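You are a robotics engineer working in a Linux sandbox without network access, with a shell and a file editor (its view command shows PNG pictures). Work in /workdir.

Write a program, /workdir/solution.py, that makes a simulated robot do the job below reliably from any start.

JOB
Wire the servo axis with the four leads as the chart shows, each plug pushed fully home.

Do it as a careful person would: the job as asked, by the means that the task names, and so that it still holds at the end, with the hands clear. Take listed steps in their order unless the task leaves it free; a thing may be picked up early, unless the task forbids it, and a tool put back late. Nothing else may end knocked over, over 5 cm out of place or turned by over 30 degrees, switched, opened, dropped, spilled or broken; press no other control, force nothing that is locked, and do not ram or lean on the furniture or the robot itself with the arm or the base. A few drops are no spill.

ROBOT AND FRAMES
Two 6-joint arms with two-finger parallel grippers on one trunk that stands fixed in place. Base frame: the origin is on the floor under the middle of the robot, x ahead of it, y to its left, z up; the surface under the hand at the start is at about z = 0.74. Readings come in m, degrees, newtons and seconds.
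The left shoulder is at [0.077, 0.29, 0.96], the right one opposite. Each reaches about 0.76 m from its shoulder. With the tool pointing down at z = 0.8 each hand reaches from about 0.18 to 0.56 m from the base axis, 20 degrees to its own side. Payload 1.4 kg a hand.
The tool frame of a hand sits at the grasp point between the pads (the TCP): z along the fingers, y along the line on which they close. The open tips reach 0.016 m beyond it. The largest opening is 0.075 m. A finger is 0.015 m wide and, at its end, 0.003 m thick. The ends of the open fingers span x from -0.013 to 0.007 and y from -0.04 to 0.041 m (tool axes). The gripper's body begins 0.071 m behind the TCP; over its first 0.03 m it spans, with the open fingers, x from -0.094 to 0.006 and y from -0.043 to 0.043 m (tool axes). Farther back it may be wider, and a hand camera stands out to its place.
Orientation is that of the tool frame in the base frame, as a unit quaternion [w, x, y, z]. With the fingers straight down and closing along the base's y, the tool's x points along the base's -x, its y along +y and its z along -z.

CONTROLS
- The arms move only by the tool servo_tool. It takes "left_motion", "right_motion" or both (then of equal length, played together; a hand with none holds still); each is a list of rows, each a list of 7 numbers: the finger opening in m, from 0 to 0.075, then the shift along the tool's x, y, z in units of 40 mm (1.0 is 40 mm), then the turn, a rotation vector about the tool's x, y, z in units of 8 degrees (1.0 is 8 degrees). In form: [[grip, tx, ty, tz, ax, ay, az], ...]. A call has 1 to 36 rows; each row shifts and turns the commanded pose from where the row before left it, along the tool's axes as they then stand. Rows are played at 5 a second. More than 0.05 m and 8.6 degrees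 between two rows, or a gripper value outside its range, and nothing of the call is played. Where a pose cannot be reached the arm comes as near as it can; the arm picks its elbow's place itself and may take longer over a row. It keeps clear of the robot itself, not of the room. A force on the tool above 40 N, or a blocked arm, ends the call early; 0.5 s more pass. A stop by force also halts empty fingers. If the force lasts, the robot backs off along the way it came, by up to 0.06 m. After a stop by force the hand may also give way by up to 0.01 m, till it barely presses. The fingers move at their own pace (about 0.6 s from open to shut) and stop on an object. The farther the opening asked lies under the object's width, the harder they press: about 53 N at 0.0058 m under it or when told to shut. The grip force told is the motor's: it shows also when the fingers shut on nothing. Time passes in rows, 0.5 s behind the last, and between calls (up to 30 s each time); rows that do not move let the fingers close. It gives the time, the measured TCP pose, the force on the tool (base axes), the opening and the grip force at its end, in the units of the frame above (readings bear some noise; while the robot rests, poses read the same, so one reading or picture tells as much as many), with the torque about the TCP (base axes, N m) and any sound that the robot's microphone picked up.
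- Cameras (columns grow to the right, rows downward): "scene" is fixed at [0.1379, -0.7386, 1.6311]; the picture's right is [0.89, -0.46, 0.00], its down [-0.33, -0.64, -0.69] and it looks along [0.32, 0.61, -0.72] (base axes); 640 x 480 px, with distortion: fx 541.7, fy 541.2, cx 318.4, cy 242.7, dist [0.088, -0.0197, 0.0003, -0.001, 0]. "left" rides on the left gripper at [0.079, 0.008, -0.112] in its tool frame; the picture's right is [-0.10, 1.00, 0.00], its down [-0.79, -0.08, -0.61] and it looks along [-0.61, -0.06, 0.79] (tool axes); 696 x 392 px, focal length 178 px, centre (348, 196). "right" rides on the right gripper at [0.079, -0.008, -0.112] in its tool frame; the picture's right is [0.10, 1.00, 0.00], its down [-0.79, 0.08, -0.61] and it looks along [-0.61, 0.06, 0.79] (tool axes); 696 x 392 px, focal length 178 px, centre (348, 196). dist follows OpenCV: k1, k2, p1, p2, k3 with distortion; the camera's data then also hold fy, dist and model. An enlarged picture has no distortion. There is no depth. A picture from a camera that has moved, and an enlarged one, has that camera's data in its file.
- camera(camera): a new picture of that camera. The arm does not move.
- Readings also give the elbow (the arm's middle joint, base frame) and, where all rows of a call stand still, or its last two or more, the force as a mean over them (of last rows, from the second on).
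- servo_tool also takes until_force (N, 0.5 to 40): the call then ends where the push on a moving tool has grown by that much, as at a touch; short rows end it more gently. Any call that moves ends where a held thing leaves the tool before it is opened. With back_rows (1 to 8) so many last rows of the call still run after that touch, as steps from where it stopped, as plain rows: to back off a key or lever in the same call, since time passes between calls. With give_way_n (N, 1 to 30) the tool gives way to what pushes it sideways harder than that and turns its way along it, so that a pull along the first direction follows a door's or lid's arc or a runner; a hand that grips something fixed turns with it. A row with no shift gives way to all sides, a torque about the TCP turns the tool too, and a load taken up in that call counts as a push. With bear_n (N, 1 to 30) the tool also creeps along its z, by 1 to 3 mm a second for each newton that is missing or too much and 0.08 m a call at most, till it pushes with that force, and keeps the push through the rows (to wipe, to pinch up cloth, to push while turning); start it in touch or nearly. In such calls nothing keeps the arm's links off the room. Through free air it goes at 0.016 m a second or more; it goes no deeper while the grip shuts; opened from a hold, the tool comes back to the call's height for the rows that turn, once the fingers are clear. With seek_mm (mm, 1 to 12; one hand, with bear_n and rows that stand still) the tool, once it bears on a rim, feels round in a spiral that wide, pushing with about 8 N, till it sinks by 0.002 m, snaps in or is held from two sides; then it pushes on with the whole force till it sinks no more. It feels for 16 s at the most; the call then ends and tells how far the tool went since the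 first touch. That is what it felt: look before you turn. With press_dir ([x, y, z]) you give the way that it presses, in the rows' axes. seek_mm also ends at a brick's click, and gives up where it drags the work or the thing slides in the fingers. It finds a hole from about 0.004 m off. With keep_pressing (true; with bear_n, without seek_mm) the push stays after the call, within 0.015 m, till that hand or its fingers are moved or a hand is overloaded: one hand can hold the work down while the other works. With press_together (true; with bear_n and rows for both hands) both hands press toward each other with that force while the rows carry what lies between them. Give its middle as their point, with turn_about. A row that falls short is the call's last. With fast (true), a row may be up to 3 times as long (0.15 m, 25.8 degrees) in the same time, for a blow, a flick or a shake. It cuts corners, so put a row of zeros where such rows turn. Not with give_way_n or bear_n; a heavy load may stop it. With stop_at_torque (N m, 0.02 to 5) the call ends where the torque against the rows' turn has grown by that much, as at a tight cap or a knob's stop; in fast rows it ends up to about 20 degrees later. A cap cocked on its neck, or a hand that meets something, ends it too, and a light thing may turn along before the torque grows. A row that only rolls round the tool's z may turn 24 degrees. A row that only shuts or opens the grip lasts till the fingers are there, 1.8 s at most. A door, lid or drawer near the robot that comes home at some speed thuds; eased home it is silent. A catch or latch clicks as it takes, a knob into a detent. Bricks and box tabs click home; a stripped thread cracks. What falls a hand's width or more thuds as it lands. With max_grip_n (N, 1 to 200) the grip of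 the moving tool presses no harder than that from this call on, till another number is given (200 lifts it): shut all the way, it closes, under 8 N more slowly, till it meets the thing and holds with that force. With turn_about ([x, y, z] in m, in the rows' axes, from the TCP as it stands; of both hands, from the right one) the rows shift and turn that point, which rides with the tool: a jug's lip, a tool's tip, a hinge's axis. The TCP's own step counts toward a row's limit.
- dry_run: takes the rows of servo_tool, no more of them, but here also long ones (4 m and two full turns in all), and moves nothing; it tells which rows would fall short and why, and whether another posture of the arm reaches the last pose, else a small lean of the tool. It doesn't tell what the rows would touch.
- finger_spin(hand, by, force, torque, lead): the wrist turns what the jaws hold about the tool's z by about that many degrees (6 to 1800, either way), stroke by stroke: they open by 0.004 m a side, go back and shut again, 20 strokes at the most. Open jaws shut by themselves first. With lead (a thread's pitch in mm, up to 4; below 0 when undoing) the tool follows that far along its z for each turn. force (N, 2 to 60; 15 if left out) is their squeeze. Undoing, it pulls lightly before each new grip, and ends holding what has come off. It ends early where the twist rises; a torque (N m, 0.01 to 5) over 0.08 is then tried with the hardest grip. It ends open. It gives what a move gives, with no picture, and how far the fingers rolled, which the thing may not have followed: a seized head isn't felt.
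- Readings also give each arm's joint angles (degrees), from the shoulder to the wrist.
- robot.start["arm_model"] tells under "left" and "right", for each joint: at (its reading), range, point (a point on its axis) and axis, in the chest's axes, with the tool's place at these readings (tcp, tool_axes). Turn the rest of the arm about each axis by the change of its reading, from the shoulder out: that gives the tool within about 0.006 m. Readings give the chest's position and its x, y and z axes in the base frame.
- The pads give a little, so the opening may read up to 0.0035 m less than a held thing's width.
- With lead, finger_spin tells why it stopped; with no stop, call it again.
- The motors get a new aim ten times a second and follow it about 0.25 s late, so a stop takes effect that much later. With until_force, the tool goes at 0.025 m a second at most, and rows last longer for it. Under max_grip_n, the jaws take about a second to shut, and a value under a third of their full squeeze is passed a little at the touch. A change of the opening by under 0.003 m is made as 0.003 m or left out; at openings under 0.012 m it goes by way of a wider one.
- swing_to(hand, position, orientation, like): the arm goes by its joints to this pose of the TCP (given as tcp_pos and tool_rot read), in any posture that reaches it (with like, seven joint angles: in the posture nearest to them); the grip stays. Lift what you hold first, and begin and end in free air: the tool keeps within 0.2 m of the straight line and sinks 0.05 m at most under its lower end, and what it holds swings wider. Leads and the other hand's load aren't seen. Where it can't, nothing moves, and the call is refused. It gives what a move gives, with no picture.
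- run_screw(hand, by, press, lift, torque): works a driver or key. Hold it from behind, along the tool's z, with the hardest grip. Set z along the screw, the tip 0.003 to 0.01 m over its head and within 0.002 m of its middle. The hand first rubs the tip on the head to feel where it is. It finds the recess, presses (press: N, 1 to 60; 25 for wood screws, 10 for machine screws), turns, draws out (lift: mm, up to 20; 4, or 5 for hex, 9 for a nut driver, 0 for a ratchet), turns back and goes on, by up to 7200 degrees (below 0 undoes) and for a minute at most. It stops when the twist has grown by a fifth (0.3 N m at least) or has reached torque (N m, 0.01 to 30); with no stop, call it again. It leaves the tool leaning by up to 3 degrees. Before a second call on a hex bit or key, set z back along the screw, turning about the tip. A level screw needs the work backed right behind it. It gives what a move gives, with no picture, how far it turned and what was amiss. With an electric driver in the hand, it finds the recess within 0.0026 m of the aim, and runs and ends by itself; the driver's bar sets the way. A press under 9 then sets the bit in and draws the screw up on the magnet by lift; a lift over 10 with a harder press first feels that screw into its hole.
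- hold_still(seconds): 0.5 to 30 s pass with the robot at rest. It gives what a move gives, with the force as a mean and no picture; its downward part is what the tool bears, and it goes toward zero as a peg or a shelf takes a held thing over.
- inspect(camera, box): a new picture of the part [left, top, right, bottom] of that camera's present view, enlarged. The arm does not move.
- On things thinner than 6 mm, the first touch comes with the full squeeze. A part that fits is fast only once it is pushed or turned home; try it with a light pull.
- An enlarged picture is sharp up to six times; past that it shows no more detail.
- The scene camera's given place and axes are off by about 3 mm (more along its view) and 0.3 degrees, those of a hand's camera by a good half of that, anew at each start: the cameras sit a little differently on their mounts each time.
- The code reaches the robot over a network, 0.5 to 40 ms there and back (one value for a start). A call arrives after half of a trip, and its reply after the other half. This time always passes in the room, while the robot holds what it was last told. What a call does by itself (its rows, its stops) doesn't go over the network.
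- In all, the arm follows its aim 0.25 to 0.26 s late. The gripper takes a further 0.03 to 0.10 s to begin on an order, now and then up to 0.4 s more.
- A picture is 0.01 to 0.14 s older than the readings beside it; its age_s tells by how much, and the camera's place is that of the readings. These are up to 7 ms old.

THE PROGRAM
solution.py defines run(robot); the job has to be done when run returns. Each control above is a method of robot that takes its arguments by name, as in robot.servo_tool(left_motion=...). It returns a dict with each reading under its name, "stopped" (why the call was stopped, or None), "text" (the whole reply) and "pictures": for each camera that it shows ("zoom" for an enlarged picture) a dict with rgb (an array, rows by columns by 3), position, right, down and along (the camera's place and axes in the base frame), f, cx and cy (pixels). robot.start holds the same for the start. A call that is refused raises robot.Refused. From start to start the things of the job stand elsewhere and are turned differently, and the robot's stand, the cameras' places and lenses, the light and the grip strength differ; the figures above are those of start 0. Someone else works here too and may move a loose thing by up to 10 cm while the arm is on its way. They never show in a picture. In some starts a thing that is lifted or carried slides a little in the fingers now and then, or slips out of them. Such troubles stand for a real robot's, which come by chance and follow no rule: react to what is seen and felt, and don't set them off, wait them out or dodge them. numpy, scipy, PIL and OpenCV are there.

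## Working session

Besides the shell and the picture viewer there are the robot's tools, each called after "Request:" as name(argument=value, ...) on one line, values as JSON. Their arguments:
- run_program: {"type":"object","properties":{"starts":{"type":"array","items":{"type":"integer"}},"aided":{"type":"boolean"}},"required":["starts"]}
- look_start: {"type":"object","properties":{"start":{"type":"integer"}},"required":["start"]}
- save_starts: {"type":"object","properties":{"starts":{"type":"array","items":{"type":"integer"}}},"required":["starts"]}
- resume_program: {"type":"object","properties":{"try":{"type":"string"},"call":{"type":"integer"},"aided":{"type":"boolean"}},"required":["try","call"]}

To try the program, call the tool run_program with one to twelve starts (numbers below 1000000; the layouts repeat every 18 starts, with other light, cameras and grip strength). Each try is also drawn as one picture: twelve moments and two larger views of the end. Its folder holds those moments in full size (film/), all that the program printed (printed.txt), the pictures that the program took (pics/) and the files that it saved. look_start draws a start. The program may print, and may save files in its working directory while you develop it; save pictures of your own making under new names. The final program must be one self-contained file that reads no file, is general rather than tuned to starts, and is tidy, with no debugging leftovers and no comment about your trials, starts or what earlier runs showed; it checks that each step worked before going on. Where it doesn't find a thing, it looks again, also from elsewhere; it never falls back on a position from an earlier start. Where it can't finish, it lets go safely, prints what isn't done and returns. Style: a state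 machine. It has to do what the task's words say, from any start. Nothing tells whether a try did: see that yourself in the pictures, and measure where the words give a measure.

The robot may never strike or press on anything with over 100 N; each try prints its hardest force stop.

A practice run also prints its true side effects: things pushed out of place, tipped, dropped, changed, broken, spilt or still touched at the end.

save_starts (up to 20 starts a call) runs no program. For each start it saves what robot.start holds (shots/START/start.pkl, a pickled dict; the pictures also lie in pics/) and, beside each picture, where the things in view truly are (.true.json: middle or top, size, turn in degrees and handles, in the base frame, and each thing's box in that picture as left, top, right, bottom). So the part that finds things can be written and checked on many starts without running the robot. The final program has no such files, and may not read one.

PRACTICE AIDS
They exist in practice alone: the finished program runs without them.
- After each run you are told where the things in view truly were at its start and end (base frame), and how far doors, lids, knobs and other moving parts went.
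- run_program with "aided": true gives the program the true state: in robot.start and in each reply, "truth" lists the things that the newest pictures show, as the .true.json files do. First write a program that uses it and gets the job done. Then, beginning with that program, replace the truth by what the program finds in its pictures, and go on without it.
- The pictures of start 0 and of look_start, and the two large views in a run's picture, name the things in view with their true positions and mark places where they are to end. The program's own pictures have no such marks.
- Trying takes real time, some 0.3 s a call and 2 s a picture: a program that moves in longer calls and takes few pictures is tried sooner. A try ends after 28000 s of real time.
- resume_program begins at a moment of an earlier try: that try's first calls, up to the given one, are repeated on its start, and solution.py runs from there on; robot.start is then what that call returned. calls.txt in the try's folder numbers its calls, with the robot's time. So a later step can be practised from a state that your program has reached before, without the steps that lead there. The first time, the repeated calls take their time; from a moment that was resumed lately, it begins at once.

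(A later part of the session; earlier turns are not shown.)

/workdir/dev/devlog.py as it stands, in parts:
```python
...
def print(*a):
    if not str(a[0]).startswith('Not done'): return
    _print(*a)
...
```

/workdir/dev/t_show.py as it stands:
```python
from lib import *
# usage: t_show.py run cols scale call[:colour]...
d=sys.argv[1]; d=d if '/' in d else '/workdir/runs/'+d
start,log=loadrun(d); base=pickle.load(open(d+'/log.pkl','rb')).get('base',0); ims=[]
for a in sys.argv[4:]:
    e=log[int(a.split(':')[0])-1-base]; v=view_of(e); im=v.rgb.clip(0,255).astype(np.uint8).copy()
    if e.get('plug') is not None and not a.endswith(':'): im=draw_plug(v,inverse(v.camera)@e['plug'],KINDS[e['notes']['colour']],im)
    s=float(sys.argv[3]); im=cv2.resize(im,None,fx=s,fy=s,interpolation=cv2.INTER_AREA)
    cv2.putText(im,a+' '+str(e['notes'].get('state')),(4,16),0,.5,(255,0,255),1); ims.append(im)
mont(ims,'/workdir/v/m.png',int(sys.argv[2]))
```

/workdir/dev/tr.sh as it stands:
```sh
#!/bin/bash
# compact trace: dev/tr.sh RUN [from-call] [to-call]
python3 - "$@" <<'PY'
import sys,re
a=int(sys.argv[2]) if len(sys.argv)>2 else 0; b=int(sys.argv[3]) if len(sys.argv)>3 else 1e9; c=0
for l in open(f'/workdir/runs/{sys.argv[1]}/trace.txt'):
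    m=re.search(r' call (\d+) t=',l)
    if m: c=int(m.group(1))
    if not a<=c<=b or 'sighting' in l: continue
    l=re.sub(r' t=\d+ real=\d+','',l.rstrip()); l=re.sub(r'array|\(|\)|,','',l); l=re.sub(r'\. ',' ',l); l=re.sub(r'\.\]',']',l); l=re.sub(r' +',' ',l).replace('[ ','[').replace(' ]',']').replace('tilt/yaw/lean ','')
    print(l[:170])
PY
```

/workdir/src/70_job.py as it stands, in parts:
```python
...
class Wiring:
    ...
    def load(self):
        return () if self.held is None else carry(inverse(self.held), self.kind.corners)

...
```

Request:
run_program(starts=[4,8,13,14,15,16,17,19,21], aided=true)

```text
start 4: the program ran to its end; ended at 817 s after 401 calls; force stops 0; side effects: none; picture: runs/030_start4/film.png
truly, at the start (base frame, m): red power lead middle [0.612, 0.357, 0.744]; red plug middle [0.636, 0.466, 0.748], turned -36.0 degrees; red plug middle [0.709, 0.414, 0.748], turned -36.0 degrees; green network lead middle [0.422, 0.212, 0.743]; green plug middle [0.403, 0.324, 0.747], turned -13.0 degrees; green plug middle [0.491, 0.303, 0.747], turned -16.0 degrees; yellow encoder lead middle [0.408, -0.4, 0.744]; yellow plug middle [0.335, -0.49, 0.747], turned 170.0 degrees; yellow plug middle [0.424, -0.506, 0.747], turned 170.0 degrees; orange motor lead middle [0.544, -0.318, 0.745]; orange plug middle [0.438, -0.373, 0.75], turned 162.0 degrees; orange plug middle [0.525, -0.399, 0.75], turned 163.0 degrees
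truly, at the end (base frame, m): red power lead middle [0.373, 0.1, 0.772]; red plug middle [0.466, 0.192, 0.785], turned -90.0 degrees; red plug middle [0.466, 0.007, 0.785], turned -90.0 degrees; green network lead middle [0.366, 0.018, 0.767]; green plug middle [0.468, 0.072, 0.785], turned -90.0 degrees; green plug middle [0.467, -0.036, 0.785], turned -90.0 degrees; yellow encoder lead middle [0.423, -0.178, 0.764]; yellow plug middle [0.463, -0.225, 0.785], turned 91.0 degrees; yellow plug middle [0.463, -0.122, 0.785], turned -90.0 degrees; orange motor lead middle [0.426, -0.237, 0.773]; orange plug middle [0.464, -0.269, 0.785], turned -89.0 degrees; orange plug middle [0.464, -0.165, 0.786], turned -88.0 degrees
done 8 real 1005s setbacks 1 find

start 8: the program ran to its end; ended at 1171 s after 597 calls; force stops 0; side effects: none; picture: runs/030_start8/film.png
truly, at the start (base frame, m): red power lead middle [0.552, 0.244, 0.746]; red plug middle [0.451, 0.288, 0.748], turned 3.0 degrees; red plug middle [0.541, 0.293, 0.748], turned 3.0 degrees; green network lead middle [0.476, 0.289, 0.743]; green plug middle [0.439, 0.39, 0.747], turned 1.0 degrees; green plug middle [0.529, 0.392, 0.747], turned 1.0 degrees; yellow encoder lead middle [0.394, -0.368, 0.743]; yellow plug middle [0.34, -0.466, 0.747], turned 175.0 degrees; yellow plug middle [0.429, -0.474, 0.747], turned 175.0 degrees; orange motor lead middle [0.634, -0.313, 0.745]; orange plug middle [0.658, -0.39, 0.75], turned -158.0 degrees; orange plug middle [0.742, -0.356, 0.75], turned -158.0 degrees
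truly, at the end (base frame, m): red power lead middle [0.366, 0.107, 0.743]; red plug middle [0.275, 0.11, 0.682], turned 7.0 degrees; red plug middle [0.408, 0.182, 0.748], turned -48.0 degrees; green network lead middle [0.304, 0.129, 0.698]; green plug middle [0.287, 0.122, 0.547], turned -17.0 degrees; green plug middle [0.426, 0.113, 0.752], turned 106.0 degrees; yellow encoder lead middle [0.414, -0.174, 0.768]; yellow plug middle [0.513, -0.225, 0.785], turned -90.0 degrees; yellow plug middle [0.513, -0.122, 0.785], turned -90.0 degrees; orange motor lead middle [0.431, -0.252, 0.775]; orange plug middle [0.514, -0.269, 0.785], turned -90.0 degrees; orange plug middle [0.514, -0.165, 0.785], turned -90.0 degrees; wiring chart middle [0.788, 0.022, 0.873], turned -87.0 degrees
Traceback (most recent call last):
  File "solution.py", line 1936, in run
    state = state()
  File "solution.py", line 1885, in g
    if _time.time() - T0 > globals().get('WATCHDOG', 1300): raise RuntimeError('watchdog')
                                                            ^^^^^^^^^^^^^^^^^^^^^^^^^^^^^^
RuntimeError: watchdog

done 4 real 1302s setbacks 15 find enter enter align put_down put_down put_down reach put_down put_down reach enter enter align reach

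start 13: the program ran to its end; ended at 704 s after 352 calls; force stops 0; side effects: none; picture: runs/030_start13/film.png
truly, at the start (base frame, m): red power lead middle [0.615, 0.282, 0.744]; red plug middle [0.59, 0.391, 0.748], turned -10.0 degrees; red plug middle [0.678, 0.375, 0.748], turned -10.0 degrees; green network lead middle [0.432, 0.124, 0.743]; green plug middle [0.371, 0.214, 0.747], turned 15.0 degrees; green plug middle [0.458, 0.238, 0.747], turned 15.0 degrees; yellow encoder lead middle [0.408, -0.369, 0.743]; yellow plug middle [0.403, -0.48, 0.747], turned -159.0 degrees; yellow plug middle [0.487, -0.447, 0.747], turned -159.0 degrees; orange motor lead middle [0.575, -0.342, 0.745]; orange plug middle [0.557, -0.396, 0.75], turned -172.0 degrees; orange plug middle [0.646, -0.383, 0.75], turned -173.0 degrees
truly, at the end (base frame, m): red power lead middle [0.373, 0.049, 0.771]; red plug middle [0.466, 0.142, 0.785], turned -89.0 degrees; red plug middle [0.466, -0.043, 0.785], turned -91.0 degrees; green network lead middle [0.367, -0.022, 0.767]; green plug middle [0.467, 0.022, 0.785], turned -90.0 degrees; green plug middle [0.468, -0.086, 0.785], turned -90.0 degrees; yellow encoder lead middle [0.364, -0.223, 0.767]; yellow plug middle [0.463, -0.275, 0.785], turned -90.0 degrees; yellow plug middle [0.463, -0.172, 0.785], turned -90.0 degrees; orange motor lead middle [0.408, -0.289, 0.782]; orange plug middle [0.464, -0.319, 0.785], turned -90.0 degrees; orange plug middle [0.463, -0.215, 0.785], turned -90.0 degrees
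done 8 real 837s setbacks 0

start 14: the program ran to its end; ended at 1072 s after 545 calls; force stops 0; side effects: rig red lead a is still touched; rig green lead is still touched; picture: runs/030_start14/film.png
truly, at the start (base frame, m): red power lead middle [0.624, 0.253, 0.754]; red plug middle [0.522, 0.308, 0.748], turned 30.0 degrees; red plug middle [0.6, 0.353, 0.748], turned 30.0 degrees; green network lead middle [0.524, 0.321, 0.743]; green plug middle [0.477, 0.424, 0.747], turned 1.0 degrees; green plug middle [0.567, 0.426, 0.747], turned 1.0 degrees; yellow encoder lead middle [0.539, -0.427, 0.743]; yellow plug middle [0.462, -0.508, 0.747], turned 160.0 degrees; yellow plug middle [0.546, -0.539, 0.747], turned 160.0 degrees; orange motor lead middle [0.577, -0.315, 0.745]; orange plug middle [0.551, -0.408, 0.75], turned -166.0 degrees; orange plug middle [0.638, -0.386, 0.75], turned -166.0 degrees
truly, at the end (base frame, m): red power lead middle [0.385, 0.056, 0.772]; red plug middle [0.43, 0.158, 0.791], turned -94.0 degrees; red plug middle [0.466, 0.007, 0.785], turned -90.0 degrees; green network lead middle [0.409, 0.079, 0.794]; green plug middle [0.466, 0.074, 0.786], turned -98.0 degrees; green plug middle [0.467, -0.035, 0.785], turned -92.0 degrees; yellow encoder lead middle [0.401, -0.192, 0.764]; yellow plug middle [0.463, -0.225, 0.785], turned 91.0 degrees; yellow plug middle [0.463, -0.122, 0.785], turned -90.0 degrees; orange motor lead middle [0.409, -0.21, 0.764]; orange plug middle [0.464, -0.269, 0.785], turned -90.0 degrees; orange plug middle [0.464, -0.165, 0.785], turned -90.0 degrees; wiring chart middle [0.748, 0.036, 0.873], turned -95.0 degrees
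Traceback (most recent call last):
  File "solution.py", line 1936, in run
    state = state()
  File "solution.py", line 1885, in g
    if _time.time() - T0 > globals().get('WATCHDOG', 1300): raise RuntimeError('watchdog')
                                                            ^^^^^^^^^^^^^^^^^^^^^^^^^^^^^^
RuntimeError: watchdog

done 7 real 1306s setbacks 7 shift_grip put_down align put_down put_down put_down grip

start 15: the program ran to its end; ended at 761 s after 383 calls; force stops 0; side effects: none; picture: runs/030_start15/film.png
truly, at the start (base frame, m): red plug middle [0.601, 0.37, 0.748], turned -18.0 degrees; red plug middle [0.687, 0.342, 0.748], turned -18.0 degrees; green network lead middle [0.379, 0.235, 0.743]; green plug middle [0.298, 0.315, 0.747], turned 22.0 degrees; green plug middle [0.382, 0.348, 0.747], turned 22.0 degrees; yellow encoder lead middle [0.457, -0.404, 0.743]; yellow plug middle [0.425, -0.51, 0.747], turned -173.0 degrees; yellow plug middle [0.514, -0.5, 0.747], turned -173.0 degrees; orange motor lead middle [0.576, -0.313, 0.749]; orange plug middle [0.563, -0.411, 0.75], turned -150.0 degrees; orange plug middle [0.641, -0.366, 0.75], turned -150.0 degrees
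truly, at the end (base frame, m): red power lead middle [0.376, 0.107, 0.771]; red plug middle [0.466, 0.192, 0.785], turned -90.0 degrees; red plug middle [0.466, 0.007, 0.785], turned -91.0 degrees; green network lead middle [0.367, 0.019, 0.766]; green plug middle [0.467, 0.072, 0.785], turned -90.0 degrees; green plug middle [0.467, -0.036, 0.785], turned -90.0 degrees; yellow encoder lead middle [0.364, -0.173, 0.767]; yellow plug middle [0.463, -0.225, 0.785], turned -90.0 degrees; yellow plug middle [0.463, -0.122, 0.785], turned -90.0 degrees; orange motor lead middle [0.385, -0.2, 0.785]; orange plug middle [0.464, -0.269, 0.785], turned -90.0 degrees; orange plug middle [0.464, -0.165, 0.785], turned -90.0 degrees
done 8 real 912s setbacks 0

start 16: the program ran to its end; ended at 701 s after 352 calls; force stops 0; side effects: none; picture: runs/030_start16/film.png
truly, at the start (base frame, m): red power lead middle [0.594, 0.279, 0.744]; red plug middle [0.58, 0.376, 0.748], turned -4.0 degrees; red plug middle [0.67, 0.369, 0.748], turned -4.0 degrees; green network lead middle [0.398, 0.282, 0.743]; green plug middle [0.32, 0.365, 0.747], turned 20.0 degrees; green plug middle [0.405, 0.395, 0.747], turned 20.0 degrees; yellow encoder lead middle [0.374, -0.347, 0.743]; yellow plug middle [0.349, -0.455, 0.747], turned -170.0 degrees; yellow plug middle [0.437, -0.439, 0.747], turned -170.0 degrees; orange motor lead middle [0.641, -0.337, 0.745]; orange plug middle [0.555, -0.411, 0.75], turned 155.0 degrees; orange plug middle [0.637, -0.449, 0.75], turned 154.0 degrees
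truly, at the end (base frame, m): red power lead middle [0.376, 0.11, 0.771]; red plug middle [0.466, 0.192, 0.785], turned -90.0 degrees; red plug middle [0.466, 0.007, 0.785], turned -90.0 degrees; green network lead middle [0.367, 0.018, 0.766]; green plug middle [0.467, 0.072, 0.785], turned -90.0 degrees; green plug middle [0.467, -0.036, 0.785], turned -90.0 degrees; yellow encoder lead middle [0.363, -0.173, 0.769]; yellow plug middle [0.462, -0.225, 0.785], turned -90.0 degrees; yellow plug middle [0.463, -0.122, 0.785], turned -90.0 degrees; orange motor lead middle [0.362, -0.216, 0.773]; orange plug middle [0.464, -0.269, 0.785], turned -90.0 degrees; orange plug middle [0.464, -0.165, 0.785], turned -90.0 degrees
done 8 real 851s setbacks 0

start 17: the program ran to its end; ended at 896 s after 445 calls; force stops 1, the hardest at 44 N; side effects: none; picture: runs/030_start17/film.png
truly, at the start (base frame, m): red power lead middle [0.688, 0.246, 0.744]; red plug middle [0.643, 0.341, 0.748], turned 0.0 degrees; red plug middle [0.733, 0.34, 0.748], turned 0.0 degrees; green network lead middle [0.53, 0.194, 0.743]; green plug middle [0.442, 0.266, 0.747], turned 27.0 degrees; green plug middle [0.521, 0.307, 0.747], turned 27.0 degrees; yellow encoder lead middle [0.431, -0.379, 0.743]; yellow plug middle [0.35, -0.455, 0.747], turned 157.0 degrees; yellow plug middle [0.432, -0.49, 0.747], turned 157.0 degrees; orange motor lead middle [0.635, -0.411, 0.745]; orange plug middle [0.681, -0.481, 0.75], turned -142.0 degrees; orange plug middle [0.752, -0.425, 0.75], turned -142.0 degrees
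truly, at the end (base frame, m): red power lead middle [0.428, -0.001, 0.773]; red plug middle [0.516, 0.092, 0.785], turned -89.0 degrees; red plug middle [0.516, -0.093, 0.785], turned -90.0 degrees; green network lead middle [0.416, -0.082, 0.765]; green plug middle [0.518, -0.028, 0.785], turned -90.0 degrees; green plug middle [0.517, -0.136, 0.785], turned -90.0 degrees; yellow encoder lead middle [0.414, -0.274, 0.768]; yellow plug middle [0.513, -0.325, 0.785], turned -90.0 degrees; yellow plug middle [0.513, -0.222, 0.785], turned -90.0 degrees; orange motor lead middle [0.428, -0.349, 0.774]; orange plug middle [0.514, -0.369, 0.785], turned -90.0 degrees; orange plug middle [0.514, -0.265, 0.785], turned -90.0 degrees
Not done: the green lead was not seen home in drive IN.
done 7 real 1072s setbacks 10 push align put_down enter enter align enter enter align put_down

start 19: the program ran to its end; ended at 842 s after 435 calls; force stops 0; side effects: none; picture: runs/030_start19/film.png
truly, at the start (base frame, m): red power lead middle [0.436, 0.287, 0.744]; red plug middle [0.44, 0.399, 0.748], turned -26.0 degrees; red plug middle [0.521, 0.36, 0.748], turned -26.0 degrees; green network lead middle [0.551, 0.173, 0.79]; green plug middle [0.475, 0.225, 0.747], turned 17.0 degrees; yellow encoder lead middle [0.31, -0.359, 0.743]; yellow plug middle [0.292, -0.469, 0.747], turned -166.0 degrees; yellow plug middle [0.379, -0.447, 0.747], turned -166.0 degrees; orange motor lead middle [0.672, -0.328, 0.745]; orange plug middle [0.601, -0.416, 0.75], turned 164.0 degrees; orange plug middle [0.688, -0.44, 0.75], turned 165.0 degrees
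truly, at the end (base frame, m): red power lead middle [0.373, 0.05, 0.771]; red plug middle [0.466, 0.142, 0.785], turned -90.0 degrees; red plug middle [0.466, -0.043, 0.785], turned -90.0 degrees; green network lead middle [0.381, -0.078, 0.804]; green plug middle [0.444, -0.044, 0.747], turned -83.0 degrees; green plug middle [0.467, -0.086, 0.785], turned -90.0 degrees; yellow encoder lead middle [0.364, -0.223, 0.77]; yellow plug middle [0.463, -0.275, 0.785], turned -90.0 degrees; yellow plug middle [0.463, -0.172, 0.785], turned -90.0 degrees; orange motor lead middle [0.362, -0.266, 0.772]; orange plug middle [0.464, -0.319, 0.785], turned -90.0 degrees; orange plug middle [0.464, -0.215, 0.785], turned -91.0 degrees
Not done: the green lead was not seen home in controller NET.
done 7 real 1101s setbacks 9 push put_down put_down put_down enter enter align put_down reach

start 21: the program ran to its end; ended at 689 s after 346 calls; force stops 0; side effects: none; picture: runs/030_start21/film.png
truly, at the start (base frame, m): red power lead middle [0.665, 0.283, 0.744]; red plug middle [0.59, 0.366, 0.748], turned 18.0 degrees; red plug middle [0.676, 0.394, 0.748], turned 18.0 degrees; green network lead middle [0.332, 0.286, 0.743]; green plug middle [0.327, 0.399, 0.747], turned -21.0 degrees; green plug middle [0.411, 0.367, 0.747], turned -21.0 degrees; yellow encoder lead middle [0.416, -0.442, 0.743]; yellow plug middle [0.442, -0.55, 0.747], turned -143.0 degrees; yellow plug middle [0.513, -0.495, 0.747], turned -143.0 degrees; orange motor lead middle [0.567, -0.319, 0.745]; orange plug middle [0.525, -0.414, 0.75], turned -168.0 degrees; orange plug middle [0.613, -0.395, 0.75], turned -168.0 degrees
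truly, at the end (base frame, m): red power lead middle [0.373, 0.1, 0.771]; red plug middle [0.466, 0.192, 0.785], turned -90.0 degrees; red plug middle [0.466, 0.007, 0.785], turned -91.0 degrees; green network lead middle [0.366, 0.018, 0.767]; green plug middle [0.467, 0.072, 0.785], turned -90.0 degrees; green plug middle [0.467, -0.036, 0.785], turned -90.0 degrees; yellow encoder lead middle [0.364, -0.172, 0.767]; yellow plug middle [0.462, -0.225, 0.785], turned -90.0 degrees; yellow plug middle [0.463, -0.122, 0.785], turned -90.0 degrees; orange motor lead middle [0.379, -0.201, 0.779]; orange plug middle [0.464, -0.269, 0.785], turned -90.0 degrees; orange plug middle [0.463, -0.165, 0.785], turned -90.0 degrees
done 8 real 818s setbacks 0
```

```bash
cd /workdir; python3 dev/sm.py 030_start8 030_start14 030_start17 030_start19 | grep -v "ENC@\|MOTOR@"; dev/tr.sh 030_start17 190 330 | head -90
```

```text
030_start14
  drive IN@296: FtrgDl Frg aE2P3 ok c-0.5
  controller NET@342: FrgDSg aE2P4 ok c-0.5
  drive 24 V@381: FrgDSl FrgDSl FrgDSl FrgDSl FrgD[plug had to be laid down aga]Sl FrgD[plug had to be laid down aga]Sg[fingers did not close on plu]l Frg aE2P3 ok c-0.0
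  supply OUT@514: FrgDSl Frg a TRACEBACK
030_start17
  drive IN@170: FrgDSg aE2P<None ['left hand out of reach, appro>[plug did not snap home]3b a[socket cannot be made out]D<stopped in row 6 (left hand): the fo><stopped in row 7 (left hand): the he>[plug did not get to free tab]l FrgDSl Frg aE[panel is not where it was se]1b aE[panel is not where it was se]1b a[plug has to be taken anew]DSl FrgDSg aE[panel is not where it was se]1b aE[panel is not where it was se]1b a[plug has to be taken anew]D[plug had to be laid down aga]Sl
  controller NET@300: Frg aE2P5 ok c-0.5
  drive 24 V@350: FtrgDl Frg aE2P3 ok c-0.5
  supply OUT@405: FrgDSg aE2P3 ok c-0.25 c-0.25 c-0.25
030_start19
  drive IN@177: FtrgDl Frg aE2P[plug did not snap home]7b aE5P3 ok c-0.25
  controller NET@254: FrgDSgDSgDSgDSgD[plug had to be laid down aga]SgD[plug had to be laid down aga]SgD[plug had to be laid down aga]Sg aE[panel is not where it was se]1b aE[panel is not where it was se]1b a[plug has to be taken anew]D[plug had to be laid down aga]Sl Fr[fingers did not get down]l
  drive 24 V@347: FtrgDl Frg aE2P3 ok c-0.25
  supply OUT@391: FrgDSg aE2P4 ok c-0.5 c-0.0 c-0.25
030_start8
  drive IN@195: FrgDSg aE[nose did not go in]11b aE[nose did not go in]11b a[plug has to be taken anew]DSl FrgDSl FrgDSl FrgD[plug did not get to free tab]l FrgD[plug did not get to free tab]l FrgD[plug did not get to free tab]l Fr[fingers did not get down]l FrgD[plug did not get to free tab]l
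  controller NET@436: FrgD[plug did not get to free tab]l Fr[fingers did not get down]l Frg aE[nose did not go in]11b aE[nose did not go in]11b a[plug has to be taken anew]DSl Fr[fingers did not get down]l F TRACEBACK
ENTER drive IN call 191
 mouth 193 [2 -1 12] [-0.1 0.7 -0.4] F [-4.9 0 0] true [505 -136 797] 0 90
 mouth 195 [3.4 -0.3 0.5] [0.5 1.1 -0.4] F [-4.5 0.3 -2] true [508 -136 785] 1 91
PUSH drive IN call 195
 mouth 197 [7.4 -0.3 0.5] [0.5 0.6 -0.6] F [-5.1 -0.3 1.5] true [512 -136 785] 1 90
 mouth 199 [10.1 -0.2 0.5] [0.4 0.4 -0.6] F [-2 -4.3 2.6] true [515 -136 785] 0 90
 ! 200 None ['left hand out of reach approached as far as the arm can: row 1 row 1: the arm is stretched; short by 0.004 m and 0.0 degrees']
 mouth 201 [10.2 -0.2 0.4] [0.4 -0.4 0.4] F [-7.9 1.4 2.8] true
 SETBACK the plug did not snap home
BACK_OFF drive IN call 201
 ! 202 None ['heard: snap']
ALIGN drive IN call 203
 held 204 True tip [-17.5 0.5 -2.6] [47 1 -0.1] w 0.014 0.54
 mouth 205 None F [4.4 -0.6 -2.2] true
 SETBACK the socket cannot be made out
PUT_DOWN drive IN call 205
 ! 206 stopped in row 6 left hand: the force on the tool passed its limit at 44 N the readings are from after the stop; the commanded pose is now the measured one ['stopp
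 no go [421.9 -24.4 783] [163.4 -46 -179.9]
 ! 207 stopped in row 7 left hand: the held thing left the tool; the commanded pose is now the measured one ['stopped in row 7 left hand: the held thing left the tool; th
 no go [427.8 -53 783] [-136.6 -46 -179.9]
 SETBACK the plug did not get to the free table
LET_GO drive IN call 208
FIND drive IN call 210
 plug 217 [354.3 52.3 751.2] [81.1 1 -2] true [[347 64 747] 84.0 90]
 grasp 10 0 0 True 18 False true [[347 64 747] 84.0 90 [516 -137 785] 3.0 92]
REACH drive IN call 227
 plug 229 [356.6 50.6 746.1] [80.9 -0.2 -0.7] true [[347 64 747] 84.0 90]
GRIP drive IN call 230
 held 233 True tip [-13.9 -0.6 -6.5] [-9 -0 0] w 0.014 0.66
DRAW_OUT drive IN call 233
PUT_DOWN drive IN call 233
SHIFT_GRIP drive IN call 235
LET_GO drive IN call 235
FIND drive IN call 237
 plug 240 [449.2 -38.9 744.6] [36.8 1 0.1] true [[443 -20 747] 39.0 90]
 grasp 46 0 0 False 18 False true [[443 -20 747] 39.0 90 [516 -137 785] 3.0 92]
REACH drive IN call 240
 plug 242 [447.7 -38.6 747.7] [36.6 -0.6 0.1] true [[443 -20 747] 39.0 90]
GRIP drive IN call 244
 held 247 True tip [-21.6 0.6 -2.9] [45 0 -0] w 0.014 0.49
DRAW_OUT drive IN call 247
CARRY_OVER drive IN call 247
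ALIGN drive IN call 248
 held 249 True tip [-20.5 0.5 -3.4] [46 0 1.3] w 0.014 0.49
 mouth 250 [-22.2 1 10.1] [0.3 0.1 -1.5] F [0 0.1 1.5] true [481 -135 795] 0 90 [516 -137 784] 3 93
ENTER drive IN call 250
 mouth 252 [-14.1 -0.6 11.3] [-1.4 -1.4 1.8] F [-8.2 -1 1.3] true [489 -136 797] -2 89 [517 -136 785] -1 91
 SETBACK the panel is not where it was seen
BACK_OFF drive IN call 252
ALIGN drive IN call 254
 held 255 True tip [-20.5 0.4 -3.4] [46 0 -0] w 0.014 0.5
 mouth 256 [-17.6 -7 10.4] [0.2 1.6 0] F [4 -6.4 0.5] true [486 -143 795] 0 92
ENTER drive IN call 256
 mouth 258 [-14.1 -4.1 11.1] [-1.8 -1.3 1.3] F [-9.6 0.1 2.2] true [489 -139 796] -2 89 [517 -136 785] 0 91
 SETBACK the panel is not where it was seen
BACK_OFF drive IN call 258
ALIGN drive IN call 260
 held 261 True tip [-20.5 0.5 -3.3] [46 0 1.3] w 0.014 0.49
 SETBACK the plug has to be taken anew
PUT_DOWN drive IN call 261
SHIFT_GRIP drive IN call 263
LET_GO drive IN call 263
FIND drive IN call 265
 plug 268 [442.9 -10.7 744.1] [35.3 0.9 0] true [[435 6 747] 37.0 90]
 grasp 42 0 0 False 18 False true [[435 6 747] 37.0 90 [517 -136 784] 0.0 92]
REACH drive IN call 268
 plug 270 [441 -12.3 747.2] [34.7 -0.5 0.1] true [[435 6 747] 37.0 90]
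GRIP drive IN call 272
 held 275 True tip [-18.5 0.4 -3.9] [42 0 -0] w 0.014 0.53
DRAW_OUT drive IN call 275
PUT_DOWN drive IN call 275
SHIFT_GRIP drive IN call 277
GRIP drive IN call 279
 held 282 True tip [-19.5 -0.5 -3.5] [47 -3.5 -1.2] w 0.014 0.51
DRAW_OUT drive IN call 282
CARRY_OVER drive IN call 282
ALIGN drive IN call 283
 held 284 True tip [-20.5 -0.2 -3.5] [47 -2 -0] w 0.014 0.48
 mouth 285 [-22.7 -3.9 10.4] [-1.7 1 -1.7] F [0.7 -1.8 1.2] true [483 -139 795] -1 92 [517 -136 784] 0 93
ENTER drive IN call 285
 mouth 287 [-16.7 -3.2 11.1] [-1.5 -1.4 1.8] F [-10 1.8 2.8] true [489 -139 796] -1 90 [517 -136 785] 0 91
 SETBACK the panel is not where it was seen
BACK_OFF drive IN call 287
ALIGN drive IN call 289
 held 290 True tip [-21.6 0.1 -3.3] [45.9 -2 1.3] w 0.014 0.49
 mouth 291 [-17.7 -7.2 11] [0.2 2.4 -2.7] F [0.2 -1.5 2.1] true [488 -143 795] 1 92 [517 -136 784] 0 92
ENTER drive IN call 291
 mouth 293 [-15.5 -1.5 11.8] [-1.4 -1.8 1.8] F [-9.9 0.9 2.8] true [490 -137 797] -1 88 [517 -136 785] 0 91
 SETBACK the panel is not where it was seen
BACK_OFF drive IN call 293
```

```bash
cd /workdir/dev; python3 - <<'E'
import pickle,numpy as np
L=pickle.load(open('/workdir/runs/030_start17/log.pkl','rb'))['log']
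for c in range(198,207):
    e=L[c-1]; r=e['readings']
    print(c,e['name'],r['time'],r['left_tcp_pos'],r['left_wrist_force'],r['left_joint angles'],len(e['args'].get('left_motion',[])),e['out'].get('heard'))
print(np.array(L[199]['args']['left_motion'])[:8,1:4]*40)
print(L[199]['out']['text'][:600])
E
./tr.sh 030_start19 185 300 | grep -v '^DRAW\|^CARRY\|^GRIP\|^PUT_D' | cut -c1-130
```

```text
198 servo_tool 413.6 [0.5067, -0.1305, 0.7887] [-2.0, -4.3, 2.6] [49.4, 81.7, 0.0, 19.9, 49.4, 120.6, 42.7] 31 None
199 inspect 413.6 [0.5067, -0.1305, 0.7887] [-2.0, -4.3, 2.6] [49.4, 81.7, 0.0, 19.9, 49.4, 120.6, 42.7] 0 None
200 servo_tool 414.6 [0.5088, -0.1323, 0.8009] [-7.9, 1.4, 2.8] [49.3, 81.8, 0.0, 17.1, 51.2, 120.5, 42.6] 21 None
201 inspect 414.6 [0.5088, -0.1323, 0.8009] [-7.9, 1.4, 2.8] [49.3, 81.8, 0.0, 17.1, 51.2, 120.5, 42.6] 0 None
202 servo_tool 416.8 [0.5046, -0.1292, 0.7878] [-0.2, 0.1, 2.5] [49.5, 79.4, 0.0, 24.8, 46.9, 120.7, 42.3] 8 snap
203 servo_tool 418.1 [0.5189, -0.1494, 0.8197] [4.4, -0.6, -2.2] [49.9, 66.6, 0.0, 48.8, 22.9, 121.8, 43.8] 4 None
204 inspect 418.1 [0.5189, -0.1494, 0.8197] [4.4, -0.6, -2.2] [49.9, 66.6, 0.0, 48.8, 22.9, 121.8, 43.8] 0 None
205 inspect 418.1 [0.5189, -0.1494, 0.8197] [4.4, -0.6, -2.2] [49.9, 66.6, 0.0, 48.8, 22.9, 121.8, 43.8] 0 None
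206 servo_tool 422.2 [0.4987, -0.1231, 0.7843] [-1.8, 0.9, -0.1] [48.4, 57.9, 0.0, 76.4, -0.8, 115.3, 37.9] 11 None
[[ -3.88  -3.     3.56]
 [-21.96   9.     9.76]
 [-21.72   9.04  10.32]
 [ -4.76   1.92   2.48]
 [-20.48  10.68   0.48]
 [ 21.88   7.12   5.04]
 [ 20.36 -10.52  -1.48]
 [-23.64 -24.36 -13.88]]
time: 414.6
left_tcp_pos: [0.5088, -0.1323, 0.8009]
left_tool_rot: [0.356, -0.013, 0.934, -0.002]
left_wrist_force: [-7.9, 1.4, 2.8]
left_wrist_torque: [-0.11, -0.05, 0.01]
left_grip_width: 0.014
left_finger_force: 56.6
left_joint angles: [49.3, 81.8, 0.0, 17.1, 51.2, 120.5, 42.6]
left_elbow: [0.243, 0.087, 0.998]
left hand out of reach, approached as far as the arm can: row 1 (row 1: the arm is stretched; short by 0.004 m and 0.0 degrees)
right_tcp_pos: [0.3261, -0.4523, 0.9429]
right_tool_rot: [0.138, 0.357, 0.923, -0.045]
right_wrist_force: [1.0, -0.3, -0.1]
right_wrist_torque: [0.0, 0.01, 
 held 190 True tip [-14 0.6 -1] [-19 -1 1.3] w 0.0141 0.72
LET_GO drive IN call 192
FIND drive IN call 194
 plug 197 [337 338.6 748.6] [91 -0.3 8.5] true [[324 344 749] 92.0 90]
 plug 198 [532.2 295.4 744.4] [36.9 0 -0.4] true [[519 303 747] 38.0 90]
 grasp 46 0 0 False 18 False true [[324 344 749] 92.0 90 [519 303 747] 38.0 90]
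REACH drive IN call 198
 plug 200 [533.5 295.5 744.9] [37.5 -0.4 0.2] true [[519 303 747] 38.0 90]
 held 207 True tip [-17.4 -0.1 -1.2] [50 -1 0.1] w 0.0139 0.57
ALIGN drive IN call 209
 held 210 True tip [-14.4 -0.5 -1.6] [50.1 -1 -2.7] w 0.0139 0.54
 mouth 211 [-27.9 3.2 1.5] [0 -0.4 2.8] F [-0.8 3.9 1.2] true [428 -83 786] -1 90
ENTER drive IN call 211
 mouth 213 [-1.6 -1.4 9.7] [-0.3 0.4 0] F [-7 0.7 -0.3] true [454 -88 794] -1 90
 mouth 215 [1.7 0.5 0.2] [-0.1 0.7 0.3] F [-5.8 0.6 -1.1] true [456 -86 785] -1 91
PUSH drive IN call 215
 mouth 217 [1.7 0.6 0.1] [-0.2 0.6 0.3] F [-5.6 -0.2 1] true [456 -86 785] -1 91
 mouth 219 [2.4 0.6 0.1] [-0.3 0.6 0.4] F [-4.3 -1.3 0.2] true [457 -86 785] -1 91
 mouth 221 [4.2 0.6 0.1] [-0.3 0.6 0.4] F [-4.7 -3.1 -0.1] true [459 -86 785] -1 91
 mouth 223 [5.1 0.6 0.1] [-0.3 0.5 0.4] F [-6.1 0.8 0.5] true [459 -86 785] -1 90
 mouth 225 [7 0.6 0.1] [-0.2 0.3 0.2] F [-4.5 -1.8 0.3] true [461 -86 785] -1 90
 mouth 227 [7.5 0.6 0.2] [-0.2 0.5 0.4] F [-4.9 0.9 0.6] true [462 -86 785] -1 90
 mouth 229 [8.1 0.6 0.2] [-0.4 0.6 0.2] F [-3.2 -2.1 -1.5] true [462 -86 785] -1 91
 SETBACK the plug did not snap home
BACK_OFF drive IN call 229
ALIGN drive IN call 231
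 held 232 True tip [-14 -0.4 -1.6] [51.1 0 -1.3] w 0.0139 0.52
 mouth 233 [2.8 0.6 0.6] [-0.1 2 -3.2] F [13.3 -4.8 -7.4] true [459 -86 784] -1 92
ENTER drive IN call 233
 mouth 235 [-1.9 1.4 4.9] [-0.1 0.1 0.1] F [-4.7 -0.6 -1.1] true [454 -85 789] 0 90
 mouth 237 [-0 -2.1 7.4] [-0.2 0.5 -0] F [-5.5 0.2 0.2] true [454 -88 792] 0 90
 mouth 239 [0 -0.9 2.7] [-0 0.2 0] F [-3.6 -3.9 -0.9] true [454 -87 787] 0 90
 mouth 241 [0 -1.7 2.3] [-0.2 0.5 -0.4] F [-6.4 -0.2 0.8] true [454 -88 787] 0 90
 mouth 243 [1 0.5 1.3] [-0.2 0.6 -0.1] F [-5.3 -0.8 -1.1] true [455 -86 786] 0 90
PUSH drive IN call 243
 mouth 245 [3.8 0.2 0.6] [0.5 0.4 -0.6] F [-4.7 -1.5 -0.2] true [458 -86 785] 0 90
 mouth 247 [8.2 0.3 0.6] [0.6 0.5 -0.8] F [-3.8 -0.6 -1.4] true [463 -86 785] 0 90
 ! 248 None ['heard: snap']
 mouth 249 [13.1 0.5 0.6] [0.5 0.8 -0.7] F [-3.5 -0.6 -0.6] true [468 -86 785] 0 90
RELEASE drive IN call 249
 after [344 84 747] 55 90 [468 -86 785] 0 90
CHECK drive IN call 252
 proud 254 -0.25 0.79
CHOOSE drive IN call 254
FIND controller NET call 254
 plug 257 [352.9 79.3 750.5] [54.7 2.8 -2.3] true [[344 84 747] 55.0 90]
 grasp 42 0 0 False 18 False true [[344 84 747] 55.0 90]
REACH controller NET call 257
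 plug 259 [352.7 78.2 746.8] [53.8 -0.4 1.5] true [[344 84 747] 55.0 90]
 held 265 True tip [-20.8 0.4 -4.6] [28 1 1.5] w 0.0141 0.49
SHIFT_GRIP controller NET call 267
 held 275 True tip [-16.7 0.4 -5.8] [26 0.9 0.3] w 0.0141 0.5
SHIFT_GRIP controller NET call 277
 held 282 True tip [-15.3 0.4 -4.8] [25 0.9 0.4] w 0.0141 0.59
SHIFT_GRIP controller NET call 284
 held 289 True tip [-12.7 0.4 -7.3] [28 1.9 -0.7] w 0.0141 0.5
SHIFT_GRIP controller NET call 291
 held 296 True tip [-17 0.6 -1.4] [30 1 1.6] w 0.0141 0.48
 SETBACK the plug had to be laid down again
SHIFT_GRIP controller NET call 298
```

```bash
cd /workdir/dev; ./tr.sh 030_start19 300 346 | grep -v '^DRAW\|^CARRY\|^GRIP\|^PUT_D' | cut -c1-130; python3 t_show.py 030_start19 3 0.6 256: 259 265 275 282 289 296 310 313
```

```text
 held 305 True tip [-14.7 0.6 -0.9] [35 1 0.2] w 0.0141 0.55
 SETBACK the plug had to be laid down again
SHIFT_GRIP controller NET call 307
 held 312 True tip [-18.4 0.3 -3.2] [32 1 0.2] w 0.0141 0.57
 SETBACK the plug had to be laid down again
SHIFT_GRIP controller NET call 314
 held 319 True tip [-30 0.4 1.2] [57 1.5 -1.6] w 0.0139 0.54
ALIGN controller NET call 320
 held 321 True tip [-31.1 0.4 1.1] [58 0 0] w 0.0139 0.45
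 mouth 322 [-23.4 2.7 2.1] [1.4 -1.1 -1.7] F [0 -0.6 -0.8] true [424 26 792] 5 101
ENTER controller NET call 322
 mouth 324 [6.8 0.1 15.6] [0.8 1.6 -0.5] F [-3.3 -0.2 -1.4] true [454 23 804] 5 103
 SETBACK the panel is not where it was seen
BACK_OFF controller NET call 324
ALIGN controller NET call 326
 held 327 True tip [-30.1 0.3 1] [59 -1 -1.3] w 0.0139 0.46
 mouth 328 [-24.1 3.4 -3.5] [1.3 -1.4 1.7] F [0.8 -1.2 -1] true [424 26 786] 4 102
ENTER controller NET call 328
 mouth 330 [6 -1.2 15.3] [0.7 1.3 -0.7] F [-3.2 -0.2 -1.3] true [454 22 804] 3 104
 SETBACK the panel is not where it was seen
BACK_OFF controller NET call 330
ALIGN controller NET call 332
 held 333 True tip [-30 0.3 1.1] [57 -1 -1.3] w 0.0139 0.48
 SETBACK the plug has to be taken anew
 SETBACK the plug had to be laid down again
SHIFT_GRIP controller NET call 335
LET_GO controller NET call 335
FIND controller NET call 337
 plug 340 [372.1 -44.3 748.2] [39.9 0.7 -37] true [[362 -38 750] 40.0 90]
 grasp 42 0 0 False 18 False true [[362 -38 750] 40.0 90]
REACH controller NET call 340
 plug 342 [369.7 -44.7 748.9] [40.5 -0.5 -39.3] true [[363 -36 751] 42.0 90]
 SETBACK the fingers did not get down
LET_GO controller NET call 345Traceback (most recent call last):
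  File "/workdir/dev/t_show.py", line 6, in <module>
    e=log[int(a.split(':')[0])-1-base]; v=view_of(e); im=v.rgb.clip(0,255).astype(np.uint8).copy()
                                          ~~~~~~~^^^
  File "/workdir/dev/lib.py", line 40, in view_of
    v=View(e['pic'],e.get('balance',np.ones(3)))
           ~^^^^^^^
KeyError: 'pic'
```

View /workdir/v/m.png

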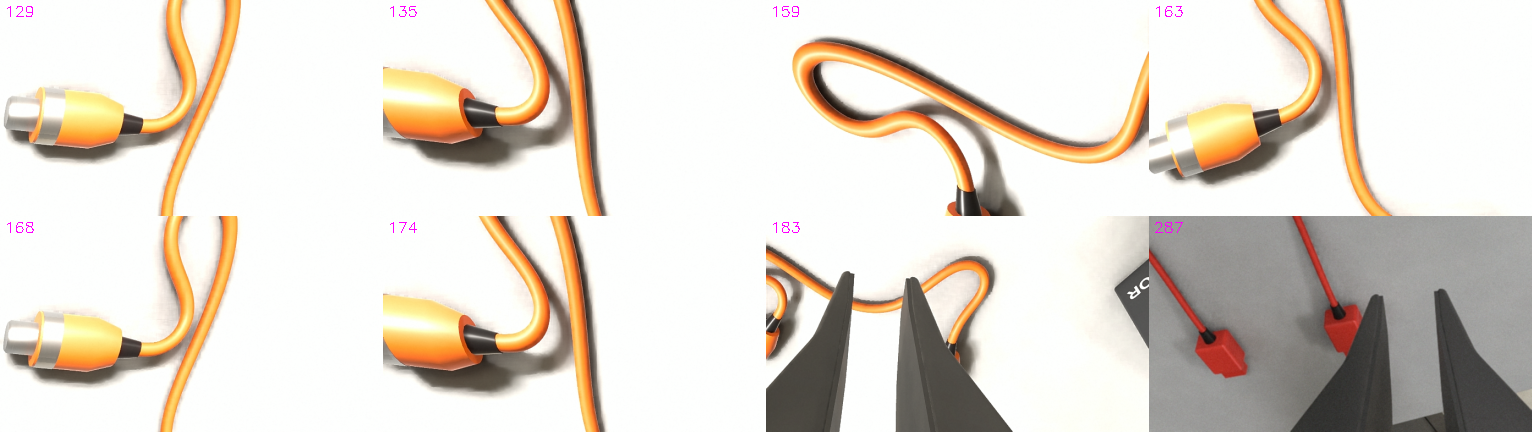

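```bash
cd /workdir/dev; python3 t_show.py 030_start19 3 0.6 256: 259 265 275 282 289 296 319 321
```

```text
(no output)
```

View /workdir/v/m.png

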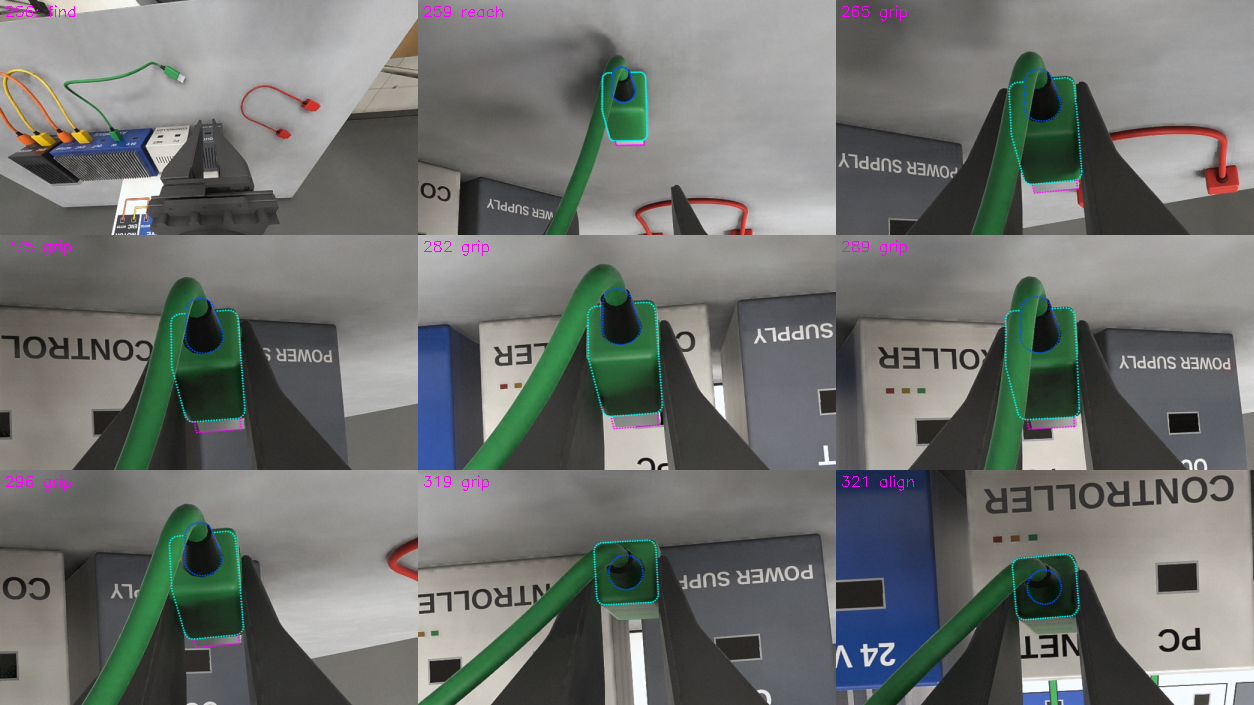

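```bash
cd /workdir/dev; python3 - <<'E'
import pickle,numpy as np
L=pickle.load(open('/workdir/runs/030_start19/log.pkl','rb'))['log']
for c in (254,256,259,260,261,262,263,264,265,267,268,270,275):
    e=L[c-1]; r=e['readings']
    print(c,e['name'],e['notes']['state'],np.round(np.array(r['left_tcp_pos'])*1000),r['left_wrist_force'],r['left_grip_width'],[(t['name'][6:9],[round(x*1000) for x in t['centre']],t.get('tilt')) for t in e['out'].get('truth',[]) if 'green' in t['name'] and t['centre'][0]<.46])
print([t for t in L[255]['out']['truth'] if 'green n' in t['name']])
E
ls ../runs/030_start19/film; ./tr.sh 030_start8 195 330 | grep -v '^DRAW\|^CARRY\|^GRIP\|^PUT_D' | cut -c1-130 | awk 'NR<22 || NR>28'
```

```text
254 inspect check [447. -81. 884.] [0.8, -1.6, 0.5] 0.0238 [('net', [347, -32, 802], None), ('plu', [344, 84, 747], 90)]
256 inspect find [374. 155. 918.] [0.6, -0.1, -1.1] 0.0128 [('net', [347, -32, 802], None), ('plu', [344, 84, 747], 90)]
259 inspect reach [335.  73. 798.] [-0.5, 0.2, -0.5] 0.0328 [('net', [347, -32, 802], None), ('plu', [344, 84, 747], 90)]
260 servo_tool reach [335.  75. 761.] [0.5, 0.3, 0.7] 0.0328 [('net', [343, -39, 794], None), ('plu', [343, 83, 751], 101)]
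261 servo_tool reach [334.  75. 758.] [-2.1, 2.4, 0.8] 0.0328 [('net', [342, -40, 793], None), ('plu', [343, 82, 752], 104)]
262 servo_tool reach [335.  74. 758.] [-0.2, -0.1, 0.3] 0.0328 [('net', [342, -41, 793], None), ('plu', [343, 82, 752], 102)]
263 servo_tool grip [337.  73. 758.] [1.1, -1.1, 0.3] 0.0141 [('net', [340, -41, 793], None), ('plu', [343, 79, 752], 102)]
264 servo_tool grip [335.  77. 789.] [1.5, -2.1, -2.3] 0.0141 [('net', [341, -40, 810], None), ('plu', [341, 82, 782], 102)]
265 inspect grip [335.  77. 789.] [1.5, -2.1, -2.3] 0.0141 [('net', [341, -40, 810], None), ('plu', [341, 82, 782], 102)]
267 servo_tool put_down [363.  57. 758.] [0.1, 0.3, 0.3] 0.0141 [('net', [351, -43, 802], None), ('plu', [373, 58, 752], 89)]
268 servo_tool shift_grip [362.  57. 758.] [-0.1, 0.5, 1.3] 0.02 [('net', [351, -42, 801], None), ('plu', [372, 59, 748], 91)]
270 servo_tool shift_grip [363.  56. 753.] [-0.1, 0.7, 0.6] 0.02 [('net', [344, -48, 790], None), ('plu', [370, 58, 754], 110)]
275 inspect grip [362.  59. 786.] [-0.3, 0.1, -1.2] 0.0141 [('net', [344, -46, 808], None), ('plu', [369, 59, 787], 109)]
[{'name': 'green network lead', 'centre': [0.347, -0.032, 0.802], 'corners': [[0.328, 0.061, 0.747], [0.319, 0.046, 0.755], [0.359, -0.093, 0.797], [0.439, -0.086, 0.785]], 'top_z': 0.838}]
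00_0s.png
01_26s.png
02_71s.png
03_107s.png
04_141s.png
05_207s.png
06_262s.png
07_365s.png
08_456s.png
09_563s.png
10_777s.png
11_842s.png
FIND drive IN call 195
 plug 198 [537.7 383.3 743.7] [90.4 0.5 0.5] true [[529 392 747] 91.0 90]
 plug 199 [446.3 380 746.6] [90 0.2 0.1] true [[439 390 747] 91.0 90]
 grasp 10 0 0 False 18 False true [[439 390 747] 91.0 90 [529 392 747] 91.0 90]
REACH drive IN call 199
 plug 201 [536.9 377.8 746] [89.8 0.7 -0.3] true [[529 392 747] 91.0 90]
 held 206 True tip [-16.1 -0.8 -5] [9 1 0] w 0.014 0.66
SHIFT_GRIP drive IN call 209
 held 214 True tip [-12.2 -0.7 -4.1] [50 -0 1.3] w 0.0143 0.53
ALIGN drive IN call 215
 held 216 True tip [-11.2 -0.8 -4.1] [50 -0 -0] w 0.0143 0.55
 mouth 217 [-25.3 0.4 1.8] [0.5 -0 1.4] F [0.1 -0.7 0.9] true [478 -36 787] 30 90
ENTER drive IN call 217
 mouth 219 [0.7 -1.3 9.7] [-0 0.3 0.2] F [-5.5 -0.1 0.1] true [504 -37 795] 17 90
 mouth 221 [0 1.2 -0.6] [-0.1 0.3 0.3] F [-5.6 0.8 -0.1] true [504 -35 784] 20 90
 mouth 223 [0.1 0.7 0.3] [-0 0.1 0.3] F [-5.5 -0.5 -0.3] true [505 -35 785] 12 90
 mouth 225 [0.1 1.9 -1.1] [-0.1 -0.3 0.7] F [-6.4 0.5 -0.1] true [505 -34 784] -11 90
 mouth 227 [0.1 -0.4 0.5] [-0.1 0.1 0.3] F [-5.2 0.2 0.9] true [505 -36 785] 19 90
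 mouth 229 [0.1 -0.1 0.7] [-0.1 0.2 0.3] F [-6.9 0.6 -0.2] true [505 -36 786] 22 90
 mouth 231 [0 0.2 -1.1] [-0 0.2 0.4] F [-5.9 -0.1 1.2] true [504 -36 784] 28 90
 mouth 233 [0.1 -1 -1] [-0.1 0.1 0.5] F [-5.5 -0.7 -0.8] true [504 -37 784] 24 90
 mouth 243 [-24.8 5.1 -3.9] [-0 -0.7 0.3] F [0.8 -0.8 -0.9] true [480 -31 781] -48 89
ENTER drive IN call 243
 mouth 245 [0 2.1 9.2] [-0.1 -0 0.4] F [-8 2.7 1.1] true [504 -34 794] 22 90
 mouth 247 [0 0.4 0.9] [-0 -0.2 0.6] F [-7.1 1.8 0.4] true [505 -36 786] 0 90
 mouth 249 [0 -0.8 -0.8] [0 -0.1 0.4] F [-7.7 1.5 0] true [504 -37 784] 18 90
 mouth 251 [0 0.2 0.9] [0 -0.1 0.3] F [-7.2 1.6 0] true [505 -36 786] 11 90
 mouth 253 [0 1.5 -1.1] [0 -0.4 0.4] F [-6.6 1.3 1.2] true [505 -35 784] -48 90
 mouth 255 [0 -0.6 0] [-0 0.1 0.3] F [-7.1 0.4 1.1] true [504 -37 785] 36 90
 mouth 257 [0 -0.4 -1.2] [-0.1 -0.2 0.4] F [-7.1 1.3 -0.1] true [505 -36 784] -32 90
 mouth 259 [0 1 0.6] [-0 -0.1 0.5] F [-6.8 0.1 -0.5] true [505 -35 786] 27 90
 mouth 261 [0 0.8 0.3] [-0 -0.1 0.4] F [-6.7 1.2 0.9] true [505 -35 785] 11 90
 mouth 263 [0 -0.4 1.6] [-0.1 -0.2 0.6] F [-6.5 1 0] true [504 -36 787] -143 90
 mouth 265 [0.1 1.6 -1.1] [-0.1 -0.3 0.7] F [-7.7 -0.4 1.4] true [505 -34 784] -139 90
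 SETBACK the nose did not go in
BACK_OFF drive IN call 265
ALIGN drive IN call 267
 held 268 True tip [-10.5 -1 -4.2] [50 -0 -0] w 0.014 0.54
 SETBACK the plug has to be taken anew
SHIFT_GRIP drive IN call 270
LET_GO drive IN call 270
FIND drive IN call 272
 plug 275 [440.9 101.9 744.9] [24 0.7 98.5] true [[436 110 749] -153.0 90]
 grasp 25 0 0 False 18 True true [[285 119 614] 97.0 12 [436 110 749] -153.0 90]
REACH drive IN call 275
 plug 277 [438.4 101.5 747.9] [23.2 0 98.2] true [[436 110 749] -153.0 90]
 held 283 True tip [-13 -0.8 -4.6] [25 -0 -0] w 0.0138 0.61
SHIFT_GRIP drive IN call 285
LET_GO drive IN call 285
FIND drive IN call 287
 plug 290 [452.8 105.6 746.7] [-9.1 -2.6 -62.9] true [[447 114 751] 179.0 87]
 grasp 25 0 0 False 18 True true [[294 132 603] 112.0 10 [447 114 751] 179.0 87]
REACH drive IN call 290
 plug 292 [450.4 103.6 750.2] [-9.2 -3.2 -62.7] true [[447 114 751] 179.0 87]
 held 299 True tip [-13 -1 -1.6] [25 -1 -0] w 0.0138 0.59
SHIFT_GRIP drive IN call 301
LET_GO drive IN call 301
FIND drive IN call 303
 plug 306 [448 58.2 745.6] [24.6 -0.7 106.4] true [[445 68 749] -149.0 89]
 grasp 42 0 0 False 18 True true [[272 115 598] 70.0 8 [445 68 749] -149.0 89]
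REACH drive IN call 306
 plug 308 [445.9 58.1 749] [24.3 -1.6 105.4] true [[445 68 749] -149.0 89]
 held 313 True tip [-14 -0.8 -1.5] [42 -0 -0] w 0.0138 0.61
 SETBACK the plug did not get to the free table
LET_GO drive IN call 314
FIND drive IN call 316
 plug 321 [443.6 56.5 748.1] [25.8 -0.3 107.1] true [[442 71 750] -153.0 89]
 grasp 42 0 0 False 18 True true [[271 112 597] 67.0 8 [442 71 750] -153.0 89]
```

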